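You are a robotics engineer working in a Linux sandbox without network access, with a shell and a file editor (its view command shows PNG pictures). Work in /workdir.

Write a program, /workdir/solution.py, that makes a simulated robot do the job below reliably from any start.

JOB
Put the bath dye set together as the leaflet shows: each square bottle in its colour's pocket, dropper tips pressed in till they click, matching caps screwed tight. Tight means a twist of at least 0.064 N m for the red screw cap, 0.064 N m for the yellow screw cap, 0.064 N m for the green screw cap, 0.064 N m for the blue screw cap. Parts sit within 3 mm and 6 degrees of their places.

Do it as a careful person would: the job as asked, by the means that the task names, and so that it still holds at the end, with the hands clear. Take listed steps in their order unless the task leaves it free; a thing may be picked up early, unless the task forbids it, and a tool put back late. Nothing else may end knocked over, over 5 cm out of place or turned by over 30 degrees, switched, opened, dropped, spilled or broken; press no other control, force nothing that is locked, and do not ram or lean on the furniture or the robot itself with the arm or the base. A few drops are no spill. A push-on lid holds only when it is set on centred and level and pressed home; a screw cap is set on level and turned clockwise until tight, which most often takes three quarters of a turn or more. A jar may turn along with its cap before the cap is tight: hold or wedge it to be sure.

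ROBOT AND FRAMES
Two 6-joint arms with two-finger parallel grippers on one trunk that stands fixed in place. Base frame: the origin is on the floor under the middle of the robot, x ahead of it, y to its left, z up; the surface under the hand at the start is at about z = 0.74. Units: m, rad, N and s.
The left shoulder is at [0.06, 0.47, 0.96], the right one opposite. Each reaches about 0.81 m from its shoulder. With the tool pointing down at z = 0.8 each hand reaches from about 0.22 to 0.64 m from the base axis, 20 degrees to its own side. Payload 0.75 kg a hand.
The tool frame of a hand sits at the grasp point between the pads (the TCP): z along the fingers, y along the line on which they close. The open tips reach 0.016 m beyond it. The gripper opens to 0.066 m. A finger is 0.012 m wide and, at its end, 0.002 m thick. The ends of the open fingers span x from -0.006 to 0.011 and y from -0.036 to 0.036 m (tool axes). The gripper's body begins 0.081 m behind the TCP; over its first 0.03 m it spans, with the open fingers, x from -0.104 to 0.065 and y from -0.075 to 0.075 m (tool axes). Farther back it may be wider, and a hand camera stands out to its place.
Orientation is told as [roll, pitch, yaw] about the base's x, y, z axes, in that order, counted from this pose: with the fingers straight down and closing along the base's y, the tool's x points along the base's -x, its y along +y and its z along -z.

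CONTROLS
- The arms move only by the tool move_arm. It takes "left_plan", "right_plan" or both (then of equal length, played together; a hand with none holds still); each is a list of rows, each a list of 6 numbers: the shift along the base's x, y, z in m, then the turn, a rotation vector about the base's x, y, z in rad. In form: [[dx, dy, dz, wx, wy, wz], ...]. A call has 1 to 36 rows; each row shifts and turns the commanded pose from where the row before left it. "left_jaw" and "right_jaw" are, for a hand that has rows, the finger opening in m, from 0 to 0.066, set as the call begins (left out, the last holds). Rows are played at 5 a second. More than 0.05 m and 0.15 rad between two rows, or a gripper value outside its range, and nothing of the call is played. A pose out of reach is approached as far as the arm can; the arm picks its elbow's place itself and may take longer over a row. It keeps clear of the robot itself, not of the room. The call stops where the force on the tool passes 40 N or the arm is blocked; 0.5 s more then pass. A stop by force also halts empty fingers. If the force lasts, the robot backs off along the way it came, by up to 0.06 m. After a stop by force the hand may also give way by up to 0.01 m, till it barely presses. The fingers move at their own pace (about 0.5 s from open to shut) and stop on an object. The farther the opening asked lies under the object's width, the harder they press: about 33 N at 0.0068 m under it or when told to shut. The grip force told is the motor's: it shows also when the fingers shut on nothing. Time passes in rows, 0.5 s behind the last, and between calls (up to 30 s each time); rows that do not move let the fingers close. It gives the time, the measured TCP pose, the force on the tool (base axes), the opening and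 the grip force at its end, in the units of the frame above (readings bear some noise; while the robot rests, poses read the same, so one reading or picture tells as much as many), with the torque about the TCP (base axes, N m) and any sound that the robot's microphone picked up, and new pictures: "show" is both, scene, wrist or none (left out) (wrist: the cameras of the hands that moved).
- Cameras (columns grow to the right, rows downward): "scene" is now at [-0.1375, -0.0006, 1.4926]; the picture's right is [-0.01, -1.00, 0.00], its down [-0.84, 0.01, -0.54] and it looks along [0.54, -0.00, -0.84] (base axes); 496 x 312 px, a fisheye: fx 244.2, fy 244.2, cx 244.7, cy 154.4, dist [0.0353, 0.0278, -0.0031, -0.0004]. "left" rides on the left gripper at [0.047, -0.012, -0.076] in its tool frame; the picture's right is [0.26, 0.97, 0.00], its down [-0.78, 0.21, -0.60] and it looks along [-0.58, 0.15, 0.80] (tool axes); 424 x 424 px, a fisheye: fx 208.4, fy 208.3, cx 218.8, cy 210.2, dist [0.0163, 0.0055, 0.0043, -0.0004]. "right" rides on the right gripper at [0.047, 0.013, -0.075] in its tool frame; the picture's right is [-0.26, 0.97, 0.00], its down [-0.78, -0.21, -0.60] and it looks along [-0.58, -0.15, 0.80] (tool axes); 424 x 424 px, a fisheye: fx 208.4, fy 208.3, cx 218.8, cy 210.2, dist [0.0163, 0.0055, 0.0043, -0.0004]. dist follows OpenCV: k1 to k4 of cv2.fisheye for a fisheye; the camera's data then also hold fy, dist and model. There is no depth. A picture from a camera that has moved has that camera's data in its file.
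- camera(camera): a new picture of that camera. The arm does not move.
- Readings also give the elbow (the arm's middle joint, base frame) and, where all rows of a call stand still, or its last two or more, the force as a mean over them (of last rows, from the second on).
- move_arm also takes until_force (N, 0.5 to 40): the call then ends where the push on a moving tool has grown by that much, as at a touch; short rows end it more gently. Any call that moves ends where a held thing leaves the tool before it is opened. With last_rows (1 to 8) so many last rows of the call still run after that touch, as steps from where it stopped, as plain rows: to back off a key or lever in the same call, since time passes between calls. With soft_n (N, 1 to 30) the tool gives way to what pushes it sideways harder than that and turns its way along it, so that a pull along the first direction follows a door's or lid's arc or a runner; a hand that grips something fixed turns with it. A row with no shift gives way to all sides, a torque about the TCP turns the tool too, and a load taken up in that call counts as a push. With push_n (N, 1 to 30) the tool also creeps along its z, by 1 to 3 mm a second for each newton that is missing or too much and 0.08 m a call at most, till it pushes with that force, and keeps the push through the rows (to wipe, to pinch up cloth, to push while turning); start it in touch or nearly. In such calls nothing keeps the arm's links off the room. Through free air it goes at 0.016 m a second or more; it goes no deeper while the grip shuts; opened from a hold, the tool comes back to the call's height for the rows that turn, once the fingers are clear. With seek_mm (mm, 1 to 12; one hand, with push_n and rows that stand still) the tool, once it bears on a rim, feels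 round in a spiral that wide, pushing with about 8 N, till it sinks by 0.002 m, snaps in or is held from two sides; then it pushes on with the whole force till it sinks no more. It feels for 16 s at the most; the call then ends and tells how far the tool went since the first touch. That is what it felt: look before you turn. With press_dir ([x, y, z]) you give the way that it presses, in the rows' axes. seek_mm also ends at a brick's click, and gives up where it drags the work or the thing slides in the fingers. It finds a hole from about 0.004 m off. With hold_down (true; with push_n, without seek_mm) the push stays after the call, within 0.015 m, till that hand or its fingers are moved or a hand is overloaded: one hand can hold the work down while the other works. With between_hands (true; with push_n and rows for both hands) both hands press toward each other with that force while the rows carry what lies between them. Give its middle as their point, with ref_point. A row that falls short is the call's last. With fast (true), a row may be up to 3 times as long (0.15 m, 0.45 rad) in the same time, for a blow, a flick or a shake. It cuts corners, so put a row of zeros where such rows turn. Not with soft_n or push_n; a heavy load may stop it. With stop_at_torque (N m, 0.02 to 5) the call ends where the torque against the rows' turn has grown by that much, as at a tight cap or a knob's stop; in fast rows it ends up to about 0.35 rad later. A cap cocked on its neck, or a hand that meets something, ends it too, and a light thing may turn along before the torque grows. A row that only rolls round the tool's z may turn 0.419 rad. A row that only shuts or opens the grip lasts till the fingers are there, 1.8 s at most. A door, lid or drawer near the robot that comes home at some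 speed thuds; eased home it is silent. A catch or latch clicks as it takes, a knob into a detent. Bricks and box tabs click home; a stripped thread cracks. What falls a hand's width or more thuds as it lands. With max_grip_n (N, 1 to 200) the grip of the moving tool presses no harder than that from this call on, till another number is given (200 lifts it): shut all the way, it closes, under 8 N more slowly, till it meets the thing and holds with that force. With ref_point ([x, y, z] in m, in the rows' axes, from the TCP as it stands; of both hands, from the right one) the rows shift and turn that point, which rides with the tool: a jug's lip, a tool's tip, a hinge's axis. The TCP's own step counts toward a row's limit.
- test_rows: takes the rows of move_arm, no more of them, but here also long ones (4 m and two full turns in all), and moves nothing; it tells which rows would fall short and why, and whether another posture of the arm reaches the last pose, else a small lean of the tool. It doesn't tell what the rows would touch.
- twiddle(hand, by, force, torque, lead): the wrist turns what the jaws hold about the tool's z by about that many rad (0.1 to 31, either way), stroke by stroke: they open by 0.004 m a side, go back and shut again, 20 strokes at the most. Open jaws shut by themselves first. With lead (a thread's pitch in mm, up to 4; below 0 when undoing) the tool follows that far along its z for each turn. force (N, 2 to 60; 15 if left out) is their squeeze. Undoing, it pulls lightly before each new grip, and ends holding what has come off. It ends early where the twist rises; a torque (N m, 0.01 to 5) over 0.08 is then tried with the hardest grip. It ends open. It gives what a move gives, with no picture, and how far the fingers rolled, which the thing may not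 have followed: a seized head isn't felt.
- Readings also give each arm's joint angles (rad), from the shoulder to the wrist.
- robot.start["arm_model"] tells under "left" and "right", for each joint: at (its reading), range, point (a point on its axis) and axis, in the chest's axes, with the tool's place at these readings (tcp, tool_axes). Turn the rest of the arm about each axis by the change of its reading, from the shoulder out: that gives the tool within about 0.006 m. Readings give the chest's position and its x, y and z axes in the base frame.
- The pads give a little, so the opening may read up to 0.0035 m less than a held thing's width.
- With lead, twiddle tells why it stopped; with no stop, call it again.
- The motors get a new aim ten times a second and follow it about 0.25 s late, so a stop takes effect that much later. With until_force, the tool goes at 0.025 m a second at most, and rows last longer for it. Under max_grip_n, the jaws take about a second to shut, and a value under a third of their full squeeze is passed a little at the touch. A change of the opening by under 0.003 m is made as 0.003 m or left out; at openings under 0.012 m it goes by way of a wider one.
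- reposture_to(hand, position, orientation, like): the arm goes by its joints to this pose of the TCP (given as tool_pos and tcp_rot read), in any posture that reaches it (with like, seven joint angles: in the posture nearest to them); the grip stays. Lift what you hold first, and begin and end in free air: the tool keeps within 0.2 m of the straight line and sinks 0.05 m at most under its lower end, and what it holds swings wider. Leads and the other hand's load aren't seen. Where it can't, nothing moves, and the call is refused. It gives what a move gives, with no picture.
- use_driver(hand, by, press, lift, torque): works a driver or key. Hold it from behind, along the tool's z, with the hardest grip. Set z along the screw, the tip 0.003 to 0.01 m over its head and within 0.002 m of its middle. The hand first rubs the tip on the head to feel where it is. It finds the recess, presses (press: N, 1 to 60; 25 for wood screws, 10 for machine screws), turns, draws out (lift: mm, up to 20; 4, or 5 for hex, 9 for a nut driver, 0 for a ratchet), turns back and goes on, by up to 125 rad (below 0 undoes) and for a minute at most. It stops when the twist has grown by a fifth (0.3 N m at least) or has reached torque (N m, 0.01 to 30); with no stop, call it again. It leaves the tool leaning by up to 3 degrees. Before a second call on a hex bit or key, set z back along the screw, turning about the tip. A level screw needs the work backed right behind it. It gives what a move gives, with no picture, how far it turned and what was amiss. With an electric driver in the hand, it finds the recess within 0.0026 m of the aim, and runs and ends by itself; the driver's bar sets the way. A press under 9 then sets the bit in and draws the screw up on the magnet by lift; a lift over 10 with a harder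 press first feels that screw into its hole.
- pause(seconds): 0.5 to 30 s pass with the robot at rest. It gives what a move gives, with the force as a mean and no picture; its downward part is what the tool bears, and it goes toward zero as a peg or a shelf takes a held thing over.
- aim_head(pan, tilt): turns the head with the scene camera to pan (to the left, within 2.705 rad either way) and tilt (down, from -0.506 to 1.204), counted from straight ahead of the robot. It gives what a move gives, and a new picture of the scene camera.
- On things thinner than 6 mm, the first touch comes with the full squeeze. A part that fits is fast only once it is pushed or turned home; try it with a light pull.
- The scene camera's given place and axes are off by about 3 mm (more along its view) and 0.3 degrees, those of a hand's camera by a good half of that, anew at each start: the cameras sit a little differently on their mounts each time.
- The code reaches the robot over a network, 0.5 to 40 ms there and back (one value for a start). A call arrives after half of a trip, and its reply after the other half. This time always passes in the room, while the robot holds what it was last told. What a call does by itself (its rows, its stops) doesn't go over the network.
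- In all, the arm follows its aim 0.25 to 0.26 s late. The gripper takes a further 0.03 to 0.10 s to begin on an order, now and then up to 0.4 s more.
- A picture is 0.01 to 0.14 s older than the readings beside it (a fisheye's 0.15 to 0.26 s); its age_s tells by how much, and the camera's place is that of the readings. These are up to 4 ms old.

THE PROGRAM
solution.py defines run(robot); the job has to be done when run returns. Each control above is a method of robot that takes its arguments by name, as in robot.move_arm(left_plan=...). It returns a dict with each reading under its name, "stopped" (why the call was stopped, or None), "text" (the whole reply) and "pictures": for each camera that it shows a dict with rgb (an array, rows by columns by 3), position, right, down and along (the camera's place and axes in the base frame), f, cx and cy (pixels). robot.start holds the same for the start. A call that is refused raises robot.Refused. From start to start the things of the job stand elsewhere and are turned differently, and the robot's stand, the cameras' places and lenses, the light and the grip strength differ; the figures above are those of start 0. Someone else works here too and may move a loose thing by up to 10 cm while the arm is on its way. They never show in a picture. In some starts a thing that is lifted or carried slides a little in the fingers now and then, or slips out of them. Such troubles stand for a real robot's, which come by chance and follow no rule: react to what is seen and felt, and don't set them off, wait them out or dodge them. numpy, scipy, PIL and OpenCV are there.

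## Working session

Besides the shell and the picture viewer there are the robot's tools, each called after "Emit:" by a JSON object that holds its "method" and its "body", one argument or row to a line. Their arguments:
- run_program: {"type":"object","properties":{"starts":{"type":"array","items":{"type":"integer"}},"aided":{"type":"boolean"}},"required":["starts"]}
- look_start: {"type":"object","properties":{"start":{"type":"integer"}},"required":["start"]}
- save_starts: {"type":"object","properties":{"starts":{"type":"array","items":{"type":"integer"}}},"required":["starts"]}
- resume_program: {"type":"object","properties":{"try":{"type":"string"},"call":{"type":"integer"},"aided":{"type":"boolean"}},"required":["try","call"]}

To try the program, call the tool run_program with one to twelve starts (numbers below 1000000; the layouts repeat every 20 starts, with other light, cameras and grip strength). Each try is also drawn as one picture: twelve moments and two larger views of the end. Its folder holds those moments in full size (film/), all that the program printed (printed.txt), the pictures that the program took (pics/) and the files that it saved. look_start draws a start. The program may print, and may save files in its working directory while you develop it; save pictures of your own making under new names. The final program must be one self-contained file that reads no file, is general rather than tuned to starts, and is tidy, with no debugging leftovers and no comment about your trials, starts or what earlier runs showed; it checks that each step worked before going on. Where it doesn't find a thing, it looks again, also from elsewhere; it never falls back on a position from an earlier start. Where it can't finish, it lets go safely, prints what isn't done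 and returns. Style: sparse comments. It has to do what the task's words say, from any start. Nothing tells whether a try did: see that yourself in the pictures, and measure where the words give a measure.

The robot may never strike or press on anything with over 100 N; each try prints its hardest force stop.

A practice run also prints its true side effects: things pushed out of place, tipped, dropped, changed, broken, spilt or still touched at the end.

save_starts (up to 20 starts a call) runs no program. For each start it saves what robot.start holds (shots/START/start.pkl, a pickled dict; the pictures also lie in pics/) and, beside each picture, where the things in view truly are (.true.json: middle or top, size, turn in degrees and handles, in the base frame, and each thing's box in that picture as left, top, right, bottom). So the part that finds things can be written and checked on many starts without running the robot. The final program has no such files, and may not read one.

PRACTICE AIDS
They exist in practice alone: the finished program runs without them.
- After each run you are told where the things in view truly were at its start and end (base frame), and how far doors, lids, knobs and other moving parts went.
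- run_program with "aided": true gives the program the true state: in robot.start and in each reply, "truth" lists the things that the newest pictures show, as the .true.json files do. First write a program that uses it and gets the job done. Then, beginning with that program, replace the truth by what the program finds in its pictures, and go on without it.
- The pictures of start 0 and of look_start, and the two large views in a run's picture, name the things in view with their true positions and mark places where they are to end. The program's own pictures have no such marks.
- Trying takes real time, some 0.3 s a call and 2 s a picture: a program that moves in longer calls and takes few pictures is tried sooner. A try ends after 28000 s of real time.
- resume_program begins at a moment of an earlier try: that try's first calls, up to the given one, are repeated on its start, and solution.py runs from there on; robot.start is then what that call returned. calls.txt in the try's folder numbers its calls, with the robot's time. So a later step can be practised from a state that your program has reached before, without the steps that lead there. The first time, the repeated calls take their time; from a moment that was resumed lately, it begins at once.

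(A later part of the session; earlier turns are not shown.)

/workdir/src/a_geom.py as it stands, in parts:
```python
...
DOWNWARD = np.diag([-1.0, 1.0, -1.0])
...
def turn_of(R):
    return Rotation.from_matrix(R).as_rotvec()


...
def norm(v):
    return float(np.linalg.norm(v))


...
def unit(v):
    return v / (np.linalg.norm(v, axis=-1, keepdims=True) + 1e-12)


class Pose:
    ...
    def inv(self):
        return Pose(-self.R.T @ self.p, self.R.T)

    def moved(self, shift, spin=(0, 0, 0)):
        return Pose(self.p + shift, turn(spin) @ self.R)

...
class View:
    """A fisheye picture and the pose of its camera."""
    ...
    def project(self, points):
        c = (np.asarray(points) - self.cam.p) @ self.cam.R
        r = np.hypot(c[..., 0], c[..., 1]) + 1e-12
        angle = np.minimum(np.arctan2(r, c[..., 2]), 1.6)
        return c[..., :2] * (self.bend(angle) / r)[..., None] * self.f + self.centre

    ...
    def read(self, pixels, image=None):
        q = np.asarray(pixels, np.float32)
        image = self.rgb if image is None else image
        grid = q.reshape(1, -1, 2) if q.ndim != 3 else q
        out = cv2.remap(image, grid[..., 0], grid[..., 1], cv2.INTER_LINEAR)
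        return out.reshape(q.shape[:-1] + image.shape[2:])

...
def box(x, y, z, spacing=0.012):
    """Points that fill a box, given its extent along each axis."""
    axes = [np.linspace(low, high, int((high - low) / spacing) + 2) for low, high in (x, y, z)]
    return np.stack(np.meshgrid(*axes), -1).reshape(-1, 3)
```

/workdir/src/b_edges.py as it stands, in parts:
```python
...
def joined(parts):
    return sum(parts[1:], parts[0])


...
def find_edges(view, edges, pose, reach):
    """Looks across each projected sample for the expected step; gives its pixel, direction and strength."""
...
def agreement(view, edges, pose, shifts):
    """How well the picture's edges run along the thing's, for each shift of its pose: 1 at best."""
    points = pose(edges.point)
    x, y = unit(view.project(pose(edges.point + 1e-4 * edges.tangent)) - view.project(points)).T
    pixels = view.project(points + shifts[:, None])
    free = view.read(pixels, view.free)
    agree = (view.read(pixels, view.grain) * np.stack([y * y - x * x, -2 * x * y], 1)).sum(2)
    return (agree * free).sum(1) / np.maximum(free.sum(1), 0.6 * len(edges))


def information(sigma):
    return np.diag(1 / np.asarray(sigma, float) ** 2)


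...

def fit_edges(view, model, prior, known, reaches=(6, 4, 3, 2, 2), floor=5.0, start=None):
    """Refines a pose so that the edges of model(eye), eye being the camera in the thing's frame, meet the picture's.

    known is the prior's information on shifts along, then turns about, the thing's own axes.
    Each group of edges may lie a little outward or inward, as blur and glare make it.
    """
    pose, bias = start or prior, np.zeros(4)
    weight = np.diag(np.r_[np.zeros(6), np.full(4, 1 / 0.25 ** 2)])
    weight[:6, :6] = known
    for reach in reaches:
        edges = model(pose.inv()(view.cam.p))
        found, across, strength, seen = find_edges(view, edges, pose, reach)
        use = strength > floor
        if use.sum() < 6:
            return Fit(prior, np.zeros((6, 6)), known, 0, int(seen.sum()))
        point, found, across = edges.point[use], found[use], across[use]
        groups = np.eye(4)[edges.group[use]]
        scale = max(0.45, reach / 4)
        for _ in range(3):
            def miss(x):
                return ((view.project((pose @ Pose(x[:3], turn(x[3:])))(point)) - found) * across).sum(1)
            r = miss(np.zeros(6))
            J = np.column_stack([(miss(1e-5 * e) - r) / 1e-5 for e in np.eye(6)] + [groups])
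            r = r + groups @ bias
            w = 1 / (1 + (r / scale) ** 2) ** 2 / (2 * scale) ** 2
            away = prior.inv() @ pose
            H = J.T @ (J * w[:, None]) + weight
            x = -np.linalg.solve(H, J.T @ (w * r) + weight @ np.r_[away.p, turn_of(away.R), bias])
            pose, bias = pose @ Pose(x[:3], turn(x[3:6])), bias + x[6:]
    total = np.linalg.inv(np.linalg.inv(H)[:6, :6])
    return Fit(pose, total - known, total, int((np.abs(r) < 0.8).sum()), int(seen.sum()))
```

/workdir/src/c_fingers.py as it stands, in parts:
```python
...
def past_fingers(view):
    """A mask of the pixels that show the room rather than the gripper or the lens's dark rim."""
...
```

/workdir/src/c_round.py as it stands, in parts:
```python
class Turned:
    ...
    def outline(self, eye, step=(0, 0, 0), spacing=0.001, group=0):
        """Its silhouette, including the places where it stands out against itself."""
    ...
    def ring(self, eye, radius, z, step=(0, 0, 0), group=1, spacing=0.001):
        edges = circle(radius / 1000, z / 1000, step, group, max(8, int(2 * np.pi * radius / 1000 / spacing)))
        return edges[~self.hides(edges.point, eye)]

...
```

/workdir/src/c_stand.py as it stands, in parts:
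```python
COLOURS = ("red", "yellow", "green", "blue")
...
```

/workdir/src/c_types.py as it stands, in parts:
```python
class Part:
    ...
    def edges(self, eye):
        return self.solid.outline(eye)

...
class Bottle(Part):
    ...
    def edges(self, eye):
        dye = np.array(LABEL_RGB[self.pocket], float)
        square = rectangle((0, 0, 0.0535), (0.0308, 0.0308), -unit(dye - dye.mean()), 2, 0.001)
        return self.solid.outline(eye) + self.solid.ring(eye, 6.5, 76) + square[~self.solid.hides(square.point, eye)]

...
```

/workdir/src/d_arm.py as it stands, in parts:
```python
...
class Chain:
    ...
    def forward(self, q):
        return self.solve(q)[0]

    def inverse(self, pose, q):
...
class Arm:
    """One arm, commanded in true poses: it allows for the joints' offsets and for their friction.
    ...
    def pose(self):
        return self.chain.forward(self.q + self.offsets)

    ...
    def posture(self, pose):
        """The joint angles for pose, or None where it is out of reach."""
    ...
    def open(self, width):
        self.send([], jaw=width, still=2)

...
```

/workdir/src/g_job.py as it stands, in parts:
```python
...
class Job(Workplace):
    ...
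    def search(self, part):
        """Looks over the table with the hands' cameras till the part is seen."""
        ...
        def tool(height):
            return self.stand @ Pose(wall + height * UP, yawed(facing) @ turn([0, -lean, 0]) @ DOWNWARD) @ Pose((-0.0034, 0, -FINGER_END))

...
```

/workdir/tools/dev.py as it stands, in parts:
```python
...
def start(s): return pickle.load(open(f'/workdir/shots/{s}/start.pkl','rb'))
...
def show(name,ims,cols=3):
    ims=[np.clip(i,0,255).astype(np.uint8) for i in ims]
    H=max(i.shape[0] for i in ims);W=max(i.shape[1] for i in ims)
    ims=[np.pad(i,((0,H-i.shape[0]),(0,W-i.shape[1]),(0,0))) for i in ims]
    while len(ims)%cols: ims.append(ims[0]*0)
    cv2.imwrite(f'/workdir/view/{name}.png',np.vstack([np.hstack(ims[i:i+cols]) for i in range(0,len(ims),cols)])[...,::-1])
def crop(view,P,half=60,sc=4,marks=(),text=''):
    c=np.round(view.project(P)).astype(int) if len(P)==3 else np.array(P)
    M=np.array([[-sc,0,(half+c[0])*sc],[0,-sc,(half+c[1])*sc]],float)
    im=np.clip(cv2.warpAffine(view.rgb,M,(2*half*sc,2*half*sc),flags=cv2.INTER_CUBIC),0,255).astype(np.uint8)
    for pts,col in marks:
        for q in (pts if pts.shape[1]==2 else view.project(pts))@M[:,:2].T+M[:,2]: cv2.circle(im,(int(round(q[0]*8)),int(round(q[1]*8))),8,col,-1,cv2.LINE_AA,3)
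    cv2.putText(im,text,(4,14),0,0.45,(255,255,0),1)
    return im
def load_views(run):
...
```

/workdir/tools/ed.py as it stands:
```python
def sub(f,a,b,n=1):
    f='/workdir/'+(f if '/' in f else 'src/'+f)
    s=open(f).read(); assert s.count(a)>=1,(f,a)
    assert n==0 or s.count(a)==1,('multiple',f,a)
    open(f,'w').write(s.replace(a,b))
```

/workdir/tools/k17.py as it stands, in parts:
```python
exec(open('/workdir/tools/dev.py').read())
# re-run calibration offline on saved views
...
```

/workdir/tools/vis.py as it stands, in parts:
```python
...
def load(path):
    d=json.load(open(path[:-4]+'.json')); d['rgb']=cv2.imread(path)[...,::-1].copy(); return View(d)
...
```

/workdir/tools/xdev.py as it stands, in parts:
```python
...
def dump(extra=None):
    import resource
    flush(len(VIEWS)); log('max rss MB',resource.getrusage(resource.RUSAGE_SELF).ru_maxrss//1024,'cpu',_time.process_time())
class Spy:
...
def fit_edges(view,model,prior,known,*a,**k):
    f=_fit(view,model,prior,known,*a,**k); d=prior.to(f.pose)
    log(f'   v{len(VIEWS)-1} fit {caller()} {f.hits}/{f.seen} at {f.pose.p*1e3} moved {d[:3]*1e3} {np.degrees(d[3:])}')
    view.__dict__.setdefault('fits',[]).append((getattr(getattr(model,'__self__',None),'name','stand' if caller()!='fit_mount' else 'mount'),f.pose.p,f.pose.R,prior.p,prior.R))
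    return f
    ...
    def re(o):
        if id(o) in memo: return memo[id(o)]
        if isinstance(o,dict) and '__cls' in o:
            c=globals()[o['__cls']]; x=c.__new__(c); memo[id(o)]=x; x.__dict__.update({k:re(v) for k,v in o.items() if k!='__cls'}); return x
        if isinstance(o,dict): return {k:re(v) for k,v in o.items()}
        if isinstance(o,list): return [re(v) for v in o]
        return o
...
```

Emit:
{"method": "run_program", "body": {
  "starts": [10,13],
  "aided": true
}}

```text
start 10: the program ran to its end; ended at 17 s after 121 calls; force stops 0; side effects: none; picture: runs/027_start10/film.png
truly, at the start (base frame, m): dye stand middle [0.322, 0.069, 0.757], turned -89.0 degrees; red stock bottle middle [0.224, 0.385, 0.782], turned -83.0 degrees; yellow stock bottle middle [0.215, 0.517, 0.782], turned -91.0 degrees; green stock bottle middle [0.228, 0.319, 0.782], turned -82.0 degrees; blue stock bottle middle [0.22, 0.451, 0.782], turned -88.0 degrees; dropper tip middle [0.289, -0.13, 0.764], turned -84.0 degrees; red screw cap middle [0.232, -0.191, 0.764], turned -84.0 degrees; dropper tip middle [0.295, -0.186, 0.764], turned -84.0 degrees; yellow screw cap middle [0.246, -0.31, 0.764], turned -84.0 degrees; dropper tip middle [0.302, -0.242, 0.764], turned -84.0 degrees; green screw cap middle [0.226, -0.131, 0.764], turned -84.0 degrees; dropper tip middle [0.308, -0.297, 0.764], turned -84.0 degrees; blue screw cap middle [0.239, -0.251, 0.764], turned -84.0 degrees; measuring jug middle [0.465, -0.125, 0.812], turned -90.0 degrees; bath bomb middle [0.52, -0.3, 0.768], turned -90.0 degrees; cap tray middle [0.264, -0.218, 0.748], turned -84.0 degrees
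truly, at the end (base frame, m): dye stand middle [0.322, 0.069, 0.757], turned -89.0 degrees; red stock bottle middle [0.224, 0.385, 0.782], turned -83.0 degrees; yellow stock bottle middle [0.215, 0.517, 0.782], turned -91.0 degrees; green stock bottle middle [0.228, 0.319, 0.782], turned -82.0 degrees; blue stock bottle middle [0.22, 0.451, 0.782], turned -88.0 degrees; dropper tip middle [0.289, -0.13, 0.764], turned -84.0 degrees; red screw cap middle [0.232, -0.191, 0.764], turned -84.0 degrees; dropper tip middle [0.295, -0.186, 0.764], turned -84.0 degrees; yellow screw cap middle [0.246, -0.31, 0.764], turned -84.0 degrees; dropper tip middle [0.302, -0.242, 0.764], turned -84.0 degrees; green screw cap middle [0.226, -0.131, 0.764], turned -84.0 degrees; dropper tip middle [0.308, -0.297, 0.764], turned -84.0 degrees; blue screw cap middle [0.239, -0.251, 0.764], turned -84.0 degrees; dye set leaflet middle [0.415, 0.43, 0.873], turned -90.0 degrees; bottle tray middle [0.222, 0.418, 0.745], turned -86.0 degrees; cap tray middle [0.264, -0.218, 0.748], turned -84.0 degrees
[5 6.5]    match 0.76 [322.  65. 774.] yaw -90.0
[5 6.5]    v0 fit find_stand 410/449 at [321.94  65.21 774.13] moved [-0.06  0.21  0.13] [0.07 0.03 1.2 ]
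[5 6.5]    v0 fit __init__ 98/122 at [319.94 216.1  740.  ] moved [ 1.94 -1.9   0.  ] [-0.    0.    0.12]
left hand would fall short: row 2 (row 2: the arm would meet the robot's body; short by 0.031 m and 0.0 rad; no clear posture reaches the last pose from here; it does with the tool turned by [-0.192, 0.192, 0.0] rad about the base axes)
0.2 0.33 oooo oooo ooo
0.215 0.33 oooo oooo ooo
0.23 0.33 oooo oooo ooo
0.2 0.45 BBoo ---- BBB
0.215 0.45 Booo ---- BBB
0.23 0.45 oooo ---- ooo
0.2 0.52 BBoo BB-- BBB
0.215 0.52 BBoo BB-- BBB
0.23 0.52 Booo BB-- ooo
0.2 0.6 Booo oooo ooo
0.215 0.6 oooo oooo ooo
0.23 0.6 oooo oooo ooo
[6 11.4] max rss MB 144 cpu 7.849701978

start 13: the program ran to its end; ended at 90 s after 49 calls; force stops 0; side effects: none; picture: runs/027_start13/film.png
truly, at the start (base frame, m): dye stand middle [0.512, 0.023, 0.757], turned -90.0 degrees; red stock bottle middle [0.445, 0.326, 0.782], turned -83.0 degrees; yellow stock bottle middle [0.436, 0.458, 0.782], turned -91.0 degrees; green stock bottle middle [0.45, 0.26, 0.782], turned -82.0 degrees; blue stock bottle middle [0.441, 0.392, 0.782], turned -88.0 degrees; dropper tip middle [0.518, -0.191, 0.764], turned -93.0 degrees; red screw cap middle [0.453, -0.242, 0.764], turned -93.0 degrees; dropper tip middle [0.516, -0.247, 0.764], turned -93.0 degrees; yellow screw cap middle [0.447, -0.362, 0.764], turned -93.0 degrees; dropper tip middle [0.513, -0.303, 0.764], turned -93.0 degrees; green screw cap middle [0.456, -0.182, 0.764], turned -93.0 degrees; dropper tip middle [0.51, -0.359, 0.764], turned -93.0 degrees; blue screw cap middle [0.45, -0.302, 0.764], turned -93.0 degrees; cap tray middle [0.479, -0.273, 0.748], turned -93.0 degrees; bottle tray middle [0.443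, 0.359, 0.745], turned -86.0 degrees; measuring jug middle [0.665, -0.175, 0.812], turned -90.0 degrees
truly, at the end (base frame, m): dye stand middle [0.416, 0.002, 0.757], turned -90.0 degrees; red stock bottle middle [0.445, 0.326, 0.782], turned -83.0 degrees; yellow stock bottle middle [0.436, 0.458, 0.782], turned -91.0 degrees; green stock bottle middle [0.45, 0.26, 0.782], turned -82.0 degrees; blue stock bottle middle [0.441, 0.392, 0.782], turned -88.0 degrees; red screw cap middle [0.453, -0.242, 0.764], turned -93.0 degrees; dropper tip middle [0.516, -0.247, 0.764], turned -93.0 degrees; yellow screw cap middle [0.447, -0.362, 0.764], turned -93.0 degrees; dropper tip middle [0.513, -0.303, 0.764], turned -93.0 degrees; green screw cap middle [0.456, -0.182, 0.764], turned -93.0 degrees; dropper tip middle [0.51, -0.359, 0.764], turned -93.0 degrees; blue screw cap middle [0.45, -0.302, 0.764], turned -93.0 degrees; bottle tray middle [0.443, 0.359, 0.745], turned -86.0 degrees; cap tray middle [0.479, -0.273, 0.748], turned -93.0 degrees; dye set leaflet middle [0.615, 0.38, 0.873], turned -90.0 degrees
06/449 at [517.96  27.96 774.36] moved [ 0.96 -1.04  0.36] [ 0.07  0.24 -0.05]
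[22 41.3]    v6 fit fit_mount 100/112 at [ 2.18  2.17 -0.75] moved [ 2.18  2.17 -0.75] [-0.01  0.02  0.03]
[22 41.3]    match 0.63 [509.59  15.51 774.  ] yaw -87.0
[22 41.3]    v6 fit calibrate 402/449 at [512.44  17.49 770.15] moved [ 2.85  1.98 -3.85] [-3.09 -1.33 -1.45]
[22 41.3] right offsets [-0.62  0.02 -0.14  2.56 -1.38  1.02] stand [515.9   27.83 773.99] yaw -90.1 misfit 0.7
[25 45.3]    v7 fit fit_mount 108/112 at [-0.    0.05 -0.03] moved [-0.    0.05 -0.03] [0.01 0.02 0.02]
[25 45.3]    v7 fit calibrate 273/360 at [515.78  28.11 773.04] moved [-0.12  0.28 -0.95] [-0.18 -1.01 -0.12]
[25 45.3] right offsets [-0.72 -0.06 -0.09  2.84 -1.23  0.96] stand [515.08  27.61 774.01] yaw -90.2 misfit 0.9
[28 50.5]    v8 fit fit_mount 110/112 at [ 0.03 -0.04 -0.12] moved [ 0.03 -0.04 -0.12] [ 0.01  0.03 -0.01]
[28 50.5]    v8 fit calibrate 350/414 at [515.27  27.6  774.11] moved [ 0.2  -0.01  0.1 ] [-0.03 -0.22  0.04]
[28 50.5] right offsets [-0.73 -0.05 -0.12  2.9  -1.15  0.99] stand [514.93  27.66 773.98] yaw -90.3 misfit 1.0
[31 55.0]    v9 fit fit_mount 112/112 at [ 0.01 -0.01 -0.01] moved [ 0.01 -0.01 -0.01] [ 0.01  0.03 -0.01]
[31 55.0]    v9 fit calibrate 385/449 at [514.77  27.78 773.87] moved [-0.16  0.12 -0.11] [-0.06  0.18  0.1 ]
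[31 55.0] right offsets [-0.78 -0.08 -0.07  2.97 -1.16  0.85] stand [515.    27.49 774.02] yaw -90.2 misfit 0.9
[33 60.2]    match 0.75 [517.  29. 774.] yaw -90.0
[33 60.2]    v10 fit find_stand 398/449 at [517.94  28.12 774.35] moved [ 0.94 -0.88  0.35] [ 0.01  0.25 -0.14]
[33 60.2] == pull [-101.96  -29.27    0.  ]
[36 69.3]    v11 fit sight_stand 401/471 at [514.95  26.36 773.88] moved [-2.99 -1.76 -0.12] [ 0.12 -0.51  0.62]
[39 71.8]    v12 fit sight_stand 311/377 at [514.63  26.34 773.86] moved [-0.32 -0.02 -0.02] [ 0.   -0.2  -0.07]
[41 73.7]    settled left p [516.5   26.45 793.63] err [-0.67  0.13 -1.94] [0.44 0.32 0.23] F [0.6, -0.2, -2.7] Mz -0.04 gap 45.0 g 0.1
[43 76.8]    shut left p [518.01  26.33 777.64] F [-5.2, 3.9, 7.1] Mz -0.14 gap 26.2 g 33.4
[46 83.8]    open left p [419.79   2.26 777.8 ] F [-1.4, 3.3, -1.3] Mz -0.09 gap 42.2 g 0.1
[49 90.1]    match 0.77 [421.   8. 774.] yaw -90.0
[49 90.1]    v13 fit find_stand 409/449 at [421.49   6.72 774.32] moved [ 0.49 -1.28  0.32] [-0.1   0.08  0.51]
[49 90.1]    pulled [421.49   6.72 774.  ] yaw -89.5 dye stand [0.416, 0.002, 0.757] y-90 t0
[49 90.1] max rss MB 199 cpu 20.459862677
```

```bash
cd /workdir && cat > tools/recon.py <<'EOT'
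exec(open('/workdir/tools/dev.py').read())
import re
def rs(o,memo):
    if id(o) in memo: return memo[id(o)]
    if isinstance(o,dict) and '__cls' in o:
        c=globals()[o['__cls']]; x=c.__new__(c); memo[id(o)]=x; x.__dict__.update({k:rs(v,memo) for k,v in o.items() if k!='__cls'}); return x
    if isinstance(o,dict): return {k:rs(v,memo) for k,v in o.items()}
    if isinstance(o,list): return [rs(v,memo) for v in o]
    return o
num=lambda s:np.array([float(x) for x in s.split()])
for d in sorted(glob.glob('/workdir/runs/026_*')):
    if d.endswith('start10'): continue
    s=int(d.split('start')[1]); st0=start(s)
    class R: start=st0
    S=rs(pickle.load(open(sorted(glob.glob(d+'/snap_*.pkl'))[0],'rb')),{})
    arms={}
    for k,sd in zip(('left','right'),S['arms']):
        a=Arm(R,k); a.mount0=a.mount; a.mount=sd['mount']; a.offsets=sd['offsets']; arms[k]=a
    pics=[p for p in sorted(glob.glob(d+'/pics/*.png')) if not p.split('/')[-1].startswith(('000','003'))]
    lines=open(d+'/printed.txt').read().split('\n'); out=[]; cur=None; gap=0.066
    info={}
    for n,l in enumerate(lines):
        m=re.search(r'== (\w+) (left|right) (.*?) \[',l)
        if m: cur=m.groups()
        m=re.search(r' gap ([\d.]+)',l)
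        if m: gap=float(m.group(1))/1e3
        m=re.search(r'v(\d+) fit (sight|<genexpr>) (\d+)/(\d+) at \[(.*?)\] moved \[(.*?)\]',l)
        if m and int(m.group(1)) not in info:
            info[int(m.group(1))]=dict(kind=m.group(2),cur=cur,gap=gap,at=num(m.group(5))/1e3,prior=(num(m.group(5))-num(m.group(6)))/1e3,old=(int(m.group(3)),int(m.group(4))))
    for i,inf in info.items():
        if i>=len(pics): continue
        j=json.load(open(pics[i][:-4]+'.json')); j['rgb']=cv2.imread(pics[i])[...,::-1]
        v=View(j); side=pics[i].split('_')[-1][:-4]; assert side==inf['cur'][1],(d,i,pics[i],inf)
        a=arms[side]; tool=v.cam@a.mount0.inv(); off=a.offsets; a.offsets=np.zeros(6); q=a.posture(tool)
        if q is None:
            x,y,_=tool.p-a.chain.shoulder; q=np.array([-a.sign*np.arctan2(y,x),0.5,1.3,0,1.35,0]); q[5]=-a.sign*turn_of(a.chain.forward(q).R.T@tool.R)[2]; q=a.chain.inverse(tool,q)
        a.offsets=off; T=a.chain.forward(q+off); C=T@a.mount
        out.append((inf['kind'],dict(rgb=j['rgb'].astype(np.uint8),f=v.f,centre=v.centre,k=v.k,cam=('pose',C.p,C.R),tool=('pose',T.p,T.R),q=q,side=side,gap=inf['gap'] if inf['kind']!='sight' else {'e':0.052,'p':0.044}.get(inf['cur'][2][-1],0.032) if 'tip' not in inf['cur'][2] else 0.032,load=inf['cur'][2],prior=inf['prior'],old=inf['old'],at=inf['at'],index=i)))
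    with open(d+'/views.seq','wb') as f:
        for o in out: pickle.dump(o,f)
    print(d,len(out))
EOT
python3 tools/recon.py
cat > tools/k18.py <<'EOT'
exec(open('/workdir/tools/dev.py').read())
P={p.name:p for p in [s(c) for s in (Bottle,Tip,Cap) for c in COLOURS]}
ims=[]
for run in sys.argv[1:]:
  V,_=load_views(run)
  for v in V:
    if v.tag!='<genexpr>' or 'tip' in v.load: continue
    part=P[v.load]; v.free=past_fingers(v)
    prior=Pose(v.prior,v.tool.R@DOWNWARD)
    known=information([0.0007,0.0005,0.002,0.004,0.01,0.006])
    fit=fit_edges(v,part.edges,prior,known,(2,2,1.5),floor=3)
    e=part.edges(fit.pose.inv()(v.cam.p)); found,across,strength,seen=find_edges(v,e,fit.pose,1.5)
    at=v.project(fit.pose(e.point)); good=seen&(strength>3)&(np.linalg.norm(found-at,axis=1)<0.8)
    if len(ims)<12 and v.index%2==0: ims.append(crop(v,fit.pose((0,0,0.06)),50,4,[(at[good],(0,255,0)),(at[seen&~good],(255,0,255))],f'{run[4:]} v{v.index} {fit.hits}/{fit.seen} {v.old}'))
show('f',ims,4)
EOT
python3 tools/k18.py 026_start12 026_start13 026_start3
```

```text
/workdir/runs/026_start1 19
/workdir/runs/026_start12 21
/workdir/runs/026_start13 22
/workdir/runs/026_start15 2
/workdir/runs/026_start16 14
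/workdir/runs/026_start17 19
/workdir/runs/026_start2 25
/workdir/runs/026_start3 18
/workdir/runs/026_start4 23
/workdir/runs/026_start5 15
/workdir/runs/026_start9 26
```

View /workdir/view/f.png

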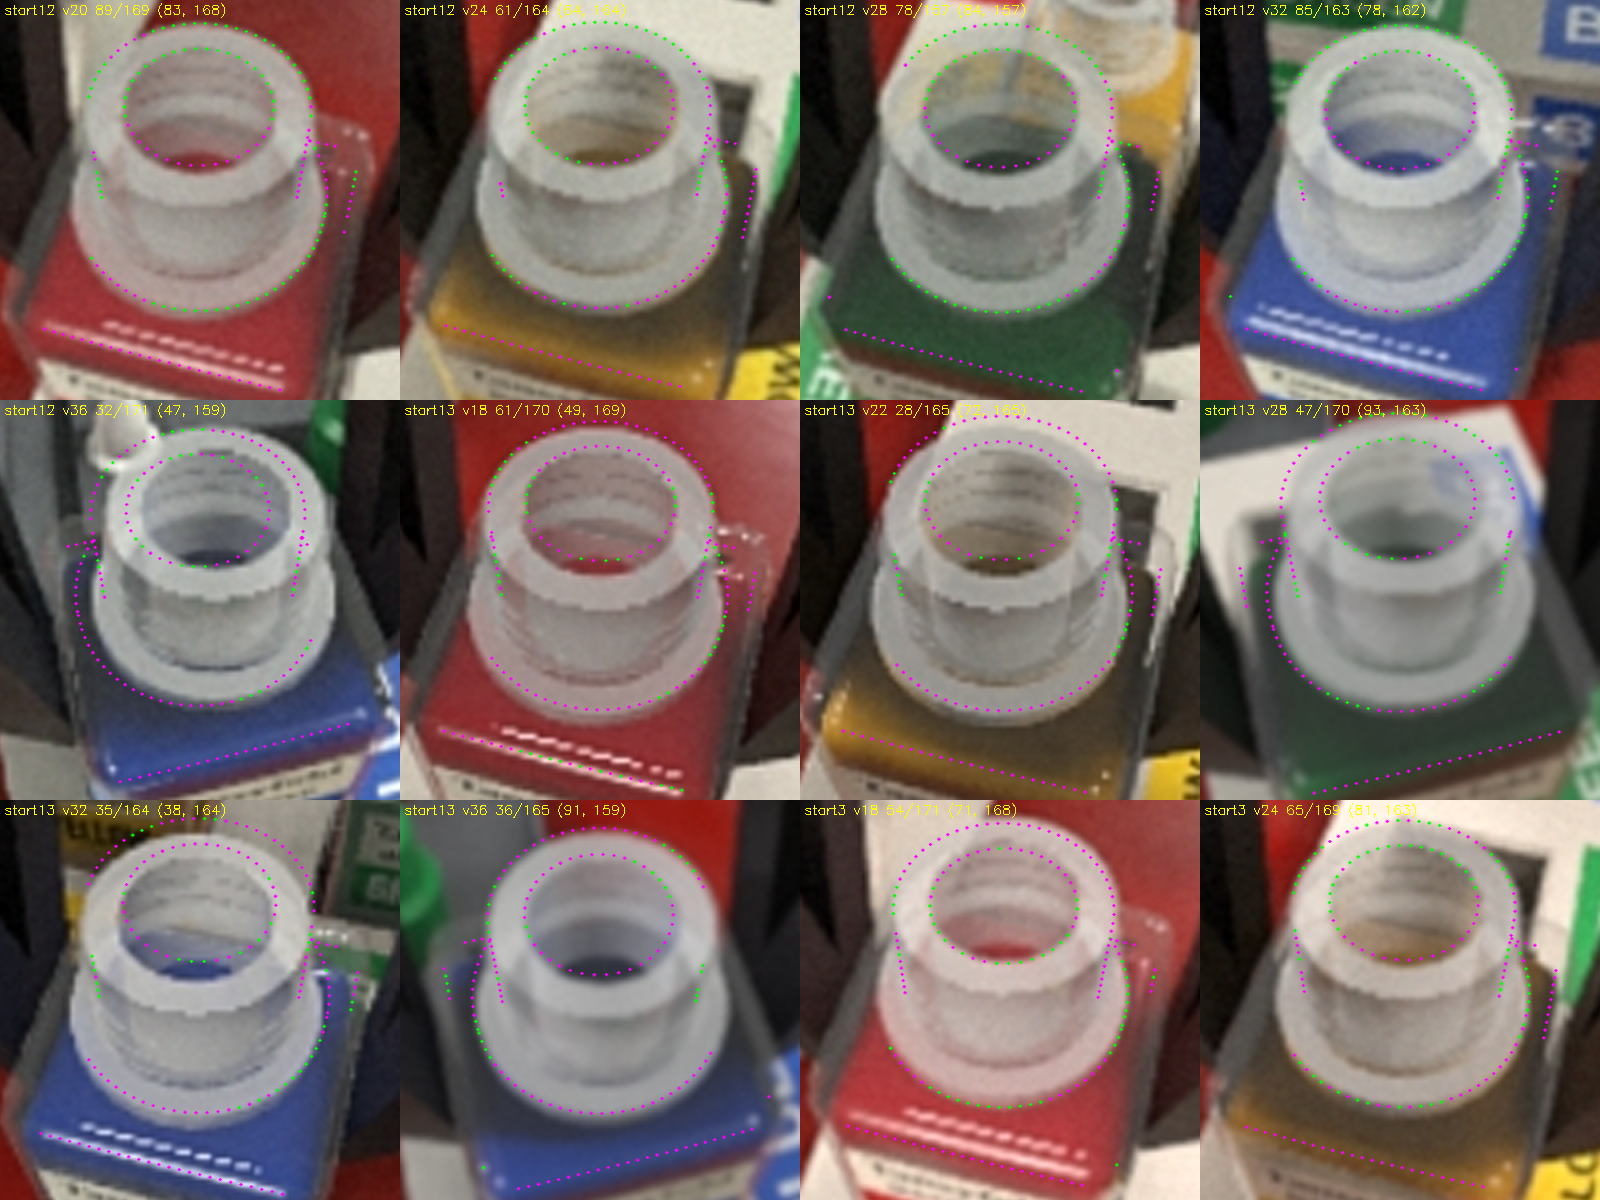

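```bash
cd /workdir && python3 - <<'EOT'
import re,glob,numpy as np
np.set_printoptions(suppress=True,precision=1,linewidth=200)
num=lambda s:np.array([float(x) for x in s.replace(',',' ').split()])
for d in sorted(glob.glob('runs/026_*')):
    L=open(d+'/printed.txt').read().split('\n'); out=[]
    for n,l in enumerate(L):
        m=re.search(r'held .*stock bottle \[(.*?)\] y(\S+) t(\d+)',l)
        if m:
            f=re.search(r'at \[(.*?)\] moved \[(.*?)\]',L[n-1]); prior=num(f.group(1))-num(f.group(2))
            e=num(m.group(1))*1e3-[0,0,38]-prior; out.append(f'{e[2]:.0f}/{m.group(3)}')
    print(d,' '.join(out))
EOT
```

```text
runs/026_start1 -1/1 -2/1 -1/1 -2/1 -1/1 -2/1 -1/1 -1/1
runs/026_start10 -1/1 -1/1
runs/026_start12 -1/1 -0/1 0/1 0/0 0/1 -2/1 0/1 1/1 1/0
runs/026_start13 -1/1 -0/1 0/0 -0/0 0/0 -1/1 -1/1 -2/0 -1/1 -0/0
runs/026_start15 
runs/026_start16 -0/0 -0/0 0/1 -0/1 -1/0 -0/1
runs/026_start17 0/1 1/1 0/1 -0/0 -1/1 -0/1 0/1 -1/2 -0/2
runs/026_start2 -0/1 -1/1 -1/2 -1/1 -1/0 -0/0 -2/1 -3/1 -1/1 -1/1 -1/1
runs/026_start3 0/1 -0/1 -1/1 -1/0 -4/1 -0/1 -1/0 -1/1
runs/026_start4 -5/1 -2/0 -2/1 -2/1 0/1 -1/1 1/1 -2/0
runs/026_start5 -3/1 -3/0 1/1 -0/1 1/0 1/0 -5/1
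runs/026_start9 0/0 -0/1 -1/1 -2/1 0/1 -1/1 -1/1 -0/1 -1/1
```

```bash
cd /workdir && python3 - <<'EOT'
exec(open('tools/ed.py').read())
sub('b_edges.py','''    points = pose(edges.point)
    x, y = unit(''','''    if len(shifts) > 1000:
        return np.concatenate([agreement(view, edges, pose, shifts[i:i + 1000]) for i in range(0, len(shifts), 1000)])
    points = pose(edges.point)
    x, y = unit(''')
sub('b_edges.py','''reaches=(6, 4, 3, 2, 2), floor=5.0, start=None):''','''reaches, floor=5.0, start=None, blur=0.45):''')
sub('b_edges.py','''scale = max(0.45, reach / 4)''','''scale = max(blur, reach / 4)''')
sub('b_edges.py','''int((np.abs(r) < 0.8).sum())''','''int((np.abs(r) < 1.8 * blur).sum())''')
sub('c_types.py','''        return self.solid.outline(eye) + self.solid.ring(eye, 6.5, 76) + square[''','''        outline, mouth = self.solid.outline(eye), [self.solid.ring(eye, radius, 76) for radius in (6.5, 9.75)]
        return outline[outline.point[:, 2] < 0.0759] + joined(mouth) + square[''')
EOT
cat > tools/k18.py <<'EOT'
exec(open('/workdir/tools/dev.py').read())
P={p.name:p for p in [s(c) for s in (Bottle,Tip,Cap) for c in COLOURS]}
ims=[]
for run in sys.argv[2:]:
  V,_=load_views(run)
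  for i,v in enumerate(V):
    if v.tag=='<genexpr>': prior=Pose(v.prior,v.tool.R@DOWNWARD); i=v.index
    elif getattr(v,'load',None) and getattr(v,'held',None): prior=v.tool@v.held
    else: continue
    if sys.argv[1] not in v.load or (sys.argv[1]=='bottle' and 'tip' in v.load): continue
    part=P[v.load]; v.free=past_fingers(v)
    edges=part.edges(prior.inv()(v.cam.p))
    shifts=box((-0.003,0.003),(-0.0025,0.0025),(-0.005,0.012),0.0005)
    raw=agreement(v,edges,prior,shifts@v.tool.R.T); score=raw-8*np.linalg.norm(shifts*[2,2,1],axis=1)
    k=np.argmax(score); slid=prior.moved(v.tool.R@shifts[k])
    known=information([0.001,0.001,0.003,0.004,0.01,0.006])
    fit=fit_edges(v,part.edges,prior,known,(3,2,2),floor=3,start=slid,blur=0.7)
    d=(v.tool.inv()@fit.pose).p-(v.tool.inv()@prior).p
    print(run[4:],i,v.side,v.load[:12],'coarse %.2f'%raw[k],shifts[k]*1e3,f'{fit.hits}/{fit.seen} {fit.share:.2f}',d*1e3,'held',(v.tool.inv()@fit.pose).p*1e3,np.degrees(turn_of(prior.R.T@fit.pose.R)))
    e=part.edges(fit.pose.inv()(v.cam.p)); found,across,strength,seen=find_edges(v,e,fit.pose,2)
    at=v.project(fit.pose(e.point)); good=seen&(strength>3)&(np.linalg.norm(found-at,axis=1)<1.26)
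    ims.append((fit.share,crop(v,fit.pose((0,0,part.top*0.8 if 'bottle' in sys.argv[1] else part.top*0.4)),50,4,[(at[good],(0,255,0)),(at[seen&~good],(255,0,255))],f'{run[4:]} v{i} {fit.hits}/{fit.seen}')))
ims.sort(key=lambda t:t[0]); show('f',[i for _,i in ims[:8]],4)
EOT
python3 tools/k18.py bottle 026_start12 026_start13 026_start3 026_start4 026_start5 026_start2
```

```text
start12 20 left red bottle coarse 0.78 [ 0.69 -0.23 -0.14] 113/186 0.61 [ 0.71 -0.04 -0.78] held [ 3.34 -0.18 57.21] [ 0.03 -0.29 -0.  ]
start12 21 left red bottle coarse 0.82 [ 0.69 -0.23 -0.63] 112/189 0.59 [ 0.57 -0.07 -1.04] held [ 3.36 -0.2  57.21] [ 0.04 -0.24  0.01]
start12 24 left yellow bottl coarse 0.78 [ 0.69 -0.68 -0.63] 113/188 0.60 [ 0.55 -0.66 -0.83] held [ 3.08 -0.04 57.85] [ 0.04 -0.13  0.01]
start12 25 left yellow bottl coarse 0.76 [ 1.15 -0.23 -2.09] 116/187 0.62 [ 0.52 -0.14 -1.35] held [ 3.2  -0.03 57.76] [ 0.02 -0.1   0.  ]
start12 28 left green bottle coarse 0.78 [ 1.15 -0.68 -0.63] 127/179 0.71 [ 1.01 -0.5  -1.05] held [ 4.36  0.28 56.89] [ 0.08 -0.22  0.01]
start12 29 left green bottle coarse 0.80 [-0.23 -0.68  0.83] 126/183 0.69 [ 0.45 -0.67 -0.01] held [ 4.74  0.25 56.73] [ 0.08 -0.02 -0.  ]
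start12 32 left blue bottle coarse 0.84 [0.23 0.23 0.34] 125/186 0.67 [ 0.44  0.14 -0.24] held [ 3.55  0.05 58.5 ] [ 0.04 -0.23  0.  ]
start12 35 right blue bottle coarse 0.81 [ 0.69 -1.59 -1.11] 121/186 0.65 [ 0.4  -1.43 -1.04] held [ 2.88 -0.17 58.4 ] [ 0.05 -0.22 -0.01]
start12 36 right blue bottle coarse 0.81 [ 0.23 -1.59 -0.14] 126/186 0.68 [ 0.34 -1.47 -0.74] held [ 2.9  -0.2  58.42] [ 0.04 -0.19 -0.02]
start13 17 left red bottle coarse 0.79 [ 1.15 -0.68  0.83] 115/193 0.60 [ 1.1  -0.55 -0.04] held [ 2.64 -0.41 57.34] [ 0.07 -0.5   0.  ]
start13 18 left red bottle coarse 0.79 [0.23 0.23 1.8 ] 125/195 0.64 [0.32 0.22 0.79] held [ 2.28 -0.14 57.97] [ 0.04 -0.33  0.01]
start13 21 left yellow bottl coarse 0.78 [ 2.08 -0.23 -1.11] 121/181 0.67 [ 0.99 -0.04  0.05] held [ 3.84 -0.13 57.33] [ 0.03 -0.3   0.01]
start13 22 left yellow bottl coarse 0.79 [ 1.62 -0.23 -0.14] 118/181 0.65 [ 1.04 -0.17  0.14] held [ 3.76 -0.11 57.33] [ 0.04 -0.36  0.01]
start13 25 left green bottle coarse 0.80 [-0.23  0.23 -0.63] 117/184 0.64 [ 0.12  0.26 -0.98] held [ 3.52  0.24 57.76] [-0.   -0.09 -0.  ]
start13 28 right green bottle coarse 0.73 [ 0.23 -0.68  0.34] 119/189 0.63 [ 0.56 -0.6  -0.47] held [ 1.69 -0.26 54.62] [ 0.02 -0.08 -0.  ]
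start13 29 right green bottle coarse 0.74 [ 0.23 -0.23  0.83] 121/194 0.62 [ 0.71 -0.1   0.38] held [ 1.83 -0.3  54.84] [-0.02  0.08 -0.01]
start13 32 left blue bottle coarse 0.83 [0.69 0.23 1.8 ] 118/186 0.63 [0.65 0.23 1.42] held [ 3.36  0.02 58.27] [-0.01 -0.28  0.01]
start13 35 right blue bottle coarse 0.84 [ 1.15 -0.68 -0.14] 123/182 0.68 [ 0.7  -0.52 -0.12] held [ 3.5  -0.1  59.81] [ 0.01 -0.37 -0.02]
start13 36 right blue bottle coarse 0.85 [ 1.62 -0.23 -0.14] 135/184 0.73 [ 0.87 -0.28  0.26] held [ 3.4  -0.13 59.86] [ 0.   -0.42 -0.03]
start3 17 left red bottle coarse 0.77 [-0.23 -0.23 -1.11] 114/194 0.59 [-0.08  0.   -1.34] held [ 2.99 -0.04 57.34] [ 0.03 -0.02 -0.  ]
start3 18 left red bottle coarse 0.77 [-0.69 -0.23 -0.63] 113/196 0.58 [-0.09 -0.19 -1.4 ] held [ 3.06 -0.08 57.3 ] [ 0.03  0.01 -0.  ]
start3 24 left yellow bottl coarse 0.72 [ 1.15 -0.68 -1.11] 116/191 0.61 [ 0.43 -0.51 -0.63] held [ 2.97 -0.09 56.27] [ 0.04 -0.1   0.02]
start3 25 left yellow bottl coarse 0.80 [ 0.69 -0.23 -0.63] 121/188 0.64 [ 0.55 -0.16 -0.48] held [ 3.21 -0.07 56.41] [0.04 0.06 0.  ]
start3 31 left green bottle coarse 0.85 [0.23 0.23 1.31] 132/198 0.67 [0.2  0.23 1.42] held [ 1.73  0.06 58.43] [-0.01 -0.01 -0.  ]
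start3 34 right green bottle coarse 0.81 [ 2.08 -1.14 -0.63] 127/180 0.71 [ 1.3  -1.17 -0.28] held [ 2.99 -0.16 57.14] [ 0.07 -0.34  0.  ]
start3 35 right green bottle coarse 0.77 [ 1.62 -0.23 -0.14] 128/181 0.71 [ 0.9  -0.57  0.47] held [ 3.24 -0.22 56.96] [ 0.02 -0.24  0.01]
start3 38 left blue bottle coarse 0.86 [-0.69  0.23  0.34] 132/192 0.69 [-0.1   0.1  -0.73] held [ 3.52  0.04 59.21] [ 0.02 -0.01 -0.01]
start4 14 left red bottle coarse 0.79 [-0.69  0.23  4.71] 134/192 0.70 [0.03 0.24 3.73] held [ 2.32  0.12 62.33] [ 0.02 -0.04  0.  ]
start4 15 left red bottle coarse 0.77 [-1.15  0.68  1.8 ] 143/198 0.72 [-0.36  0.59  1.06] held [ 2.03  0.2  62.76] [0.01 0.01 0.03]
start4 18 left yellow bottl coarse 0.79 [-1.15  0.23 -0.14] 131/186 0.70 [-0.8   0.32  0.14] held [ 3.23  0.05 58.42] [ 0.02  0.42 -0.04]
start4 19 left yellow bottl coarse 0.81 [-1.15  0.23  0.34] 137/187 0.73 [-0.43  0.19 -0.02] held [ 3.12  0.05 58.5 ] [ 0.02  0.37 -0.04]
start4 22 left green bottle coarse 0.82 [ 0.23  0.68 -0.63] 125/181 0.69 [ 0.37  0.47 -1.2 ] held [ 3.78  0.21 57.52] [-0.01 -0.12 -0.  ]
start4 23 left green bottle coarse 0.82 [ 0.23  0.23 -0.63] 120/179 0.67 [ 0.02  0.3  -0.22] held [ 4.02  0.23 57.37] [-0.   -0.03  0.02]
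start4 26 left blue bottle coarse 0.84 [-0.23  0.23 -1.6 ] 131/177 0.74 [ 0.24  0.15 -2.35] held [ 3.58  0.04 56.14] [ 0.02  0.01 -0.05]
start4 27 left blue bottle coarse 0.85 [ 0.23  0.23 -0.14] 134/178 0.75 [0.17 0.31 0.11] held [ 3.65 -0.01 56.02] [ 0.01 -0.01 -0.03]
start5 26 left red bottle coarse 0.85 [ 0.69 -0.23  1.8 ] 116/189 0.61 [ 0.45 -0.04  2.11] held [ 3.87  0.01 60.59] [ 0.03 -0.12 -0.01]
start5 27 left red bottle coarse 0.83 [0.23 0.23 2.29] 121/190 0.64 [0.29 0.22 2.17] held [ 3.84  0.04 60.66] [ 0.01 -0.1  -0.01]
start5 33 left yellow bottl coarse 0.75 [ 0.23 -0.23 -0.63] 125/193 0.65 [ 0.44 -0.39 -1.07] held [ 2.95  0.1  57.47] [ 0.06 -0.05  0.01]
start5 34 left yellow bottl coarse 0.79 [ 0.23 -0.23  0.34] 138/190 0.73 [ 0.64 -0.36 -0.31] held [ 3.44 -0.03 57.07] [0.04 0.05 0.02]
start5 37 left green bottle coarse 0.80 [ 0.69  0.23 -0.14] 121/181 0.67 [ 0.4   0.25 -0.15] held [ 3.12  0.34 57.58] [ 0.01 -0.24  0.01]
start5 40 right green bottle coarse 0.77 [-0.23  0.23 -1.11] 122/183 0.67 [-0.14  0.29 -1.34] held [ 4.77  0.01 58.35] [-0.05  0.18  0.03]
start5 41 right green bottle coarse 0.82 [0.23 0.23 2.77] 134/192 0.70 [-0.16 -0.07  3.71] held [ 4.95 -0.1  63.34] [-0.03  0.08 -0.02]
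start2 15 left red bottle coarse 0.77 [-1.15 -0.23 -0.14] 126/197 0.64 [-0.34 -0.22 -0.93] held [ 2.91 -0.31 56.49] [0.04 0.22 0.01]
start2 16 left red bottle coarse 0.80 [-0.69 -0.23 -0.63] 134/196 0.68 [-0.18 -0.16 -0.84] held [ 2.87 -0.26 56.46] [0.05 0.18 0.03]
start2 19 left yellow bottl coarse 0.76 [-0.23 -0.23 -1.6 ] 125/198 0.63 [-0.26 -0.12 -1.04] held [ 3.53  0.02 57.64] [0.03 0.34 0.01]
start2 20 left yellow bottl coarse 0.77 [-0.23  0.23 -0.14] 131/196 0.67 [-0.01  0.26 -0.07] held [ 3.54  0.   57.61] [ 0.01  0.31 -0.  ]
start2 21 left yellow bottl coarse 0.76 [-0.69  0.23  0.34] 130/199 0.65 [-0.09  0.19 -0.  ] held [ 3.5   0.02 57.72] [0.02 0.34 0.01]
start2 24 left green bottle coarse 0.82 [-0.23  0.68 -1.11] 127/185 0.69 [ 0.13  0.5  -1.43] held [ 4.03  0.29 57.47] [-0.01  0.04 -0.01]
start2 28 right green bottle coarse 0.80 [-1.15  0.23  1.31] 133/200 0.67 [-0.82  0.2   1.25] held [ 4.04  0.63 62.73] [-0.04  0.26  0.04]
start2 29 right green bottle coarse 0.81 [-1.62  0.23  1.8 ] 129/199 0.65 [-1.12  0.24  1.44] held [ 4.03  0.58 62.79] [-0.05  0.29  0.04]
start2 32 left blue bottle coarse 0.81 [-0.23  0.23  0.34] 121/189 0.64 [-0.04  0.09 -0.17] held [ 3.48  0.21 57.86] [ 0.   -0.02 -0.02]
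start2 35 right blue bottle coarse 0.85 [ 1.62 -0.23 -0.14] 123/182 0.68 [ 0.77 -0.33  0.1 ] held [ 3.97 -0.02 58.61] [-0.03 -0.41 -0.01]
start2 36 right blue bottle coarse 0.83 [ 1.15 -0.23  0.34] 120/182 0.66 [ 0.75 -0.28  0.05] held [ 4.05 -0.02 58.59] [-0.03 -0.36 -0.01]
```

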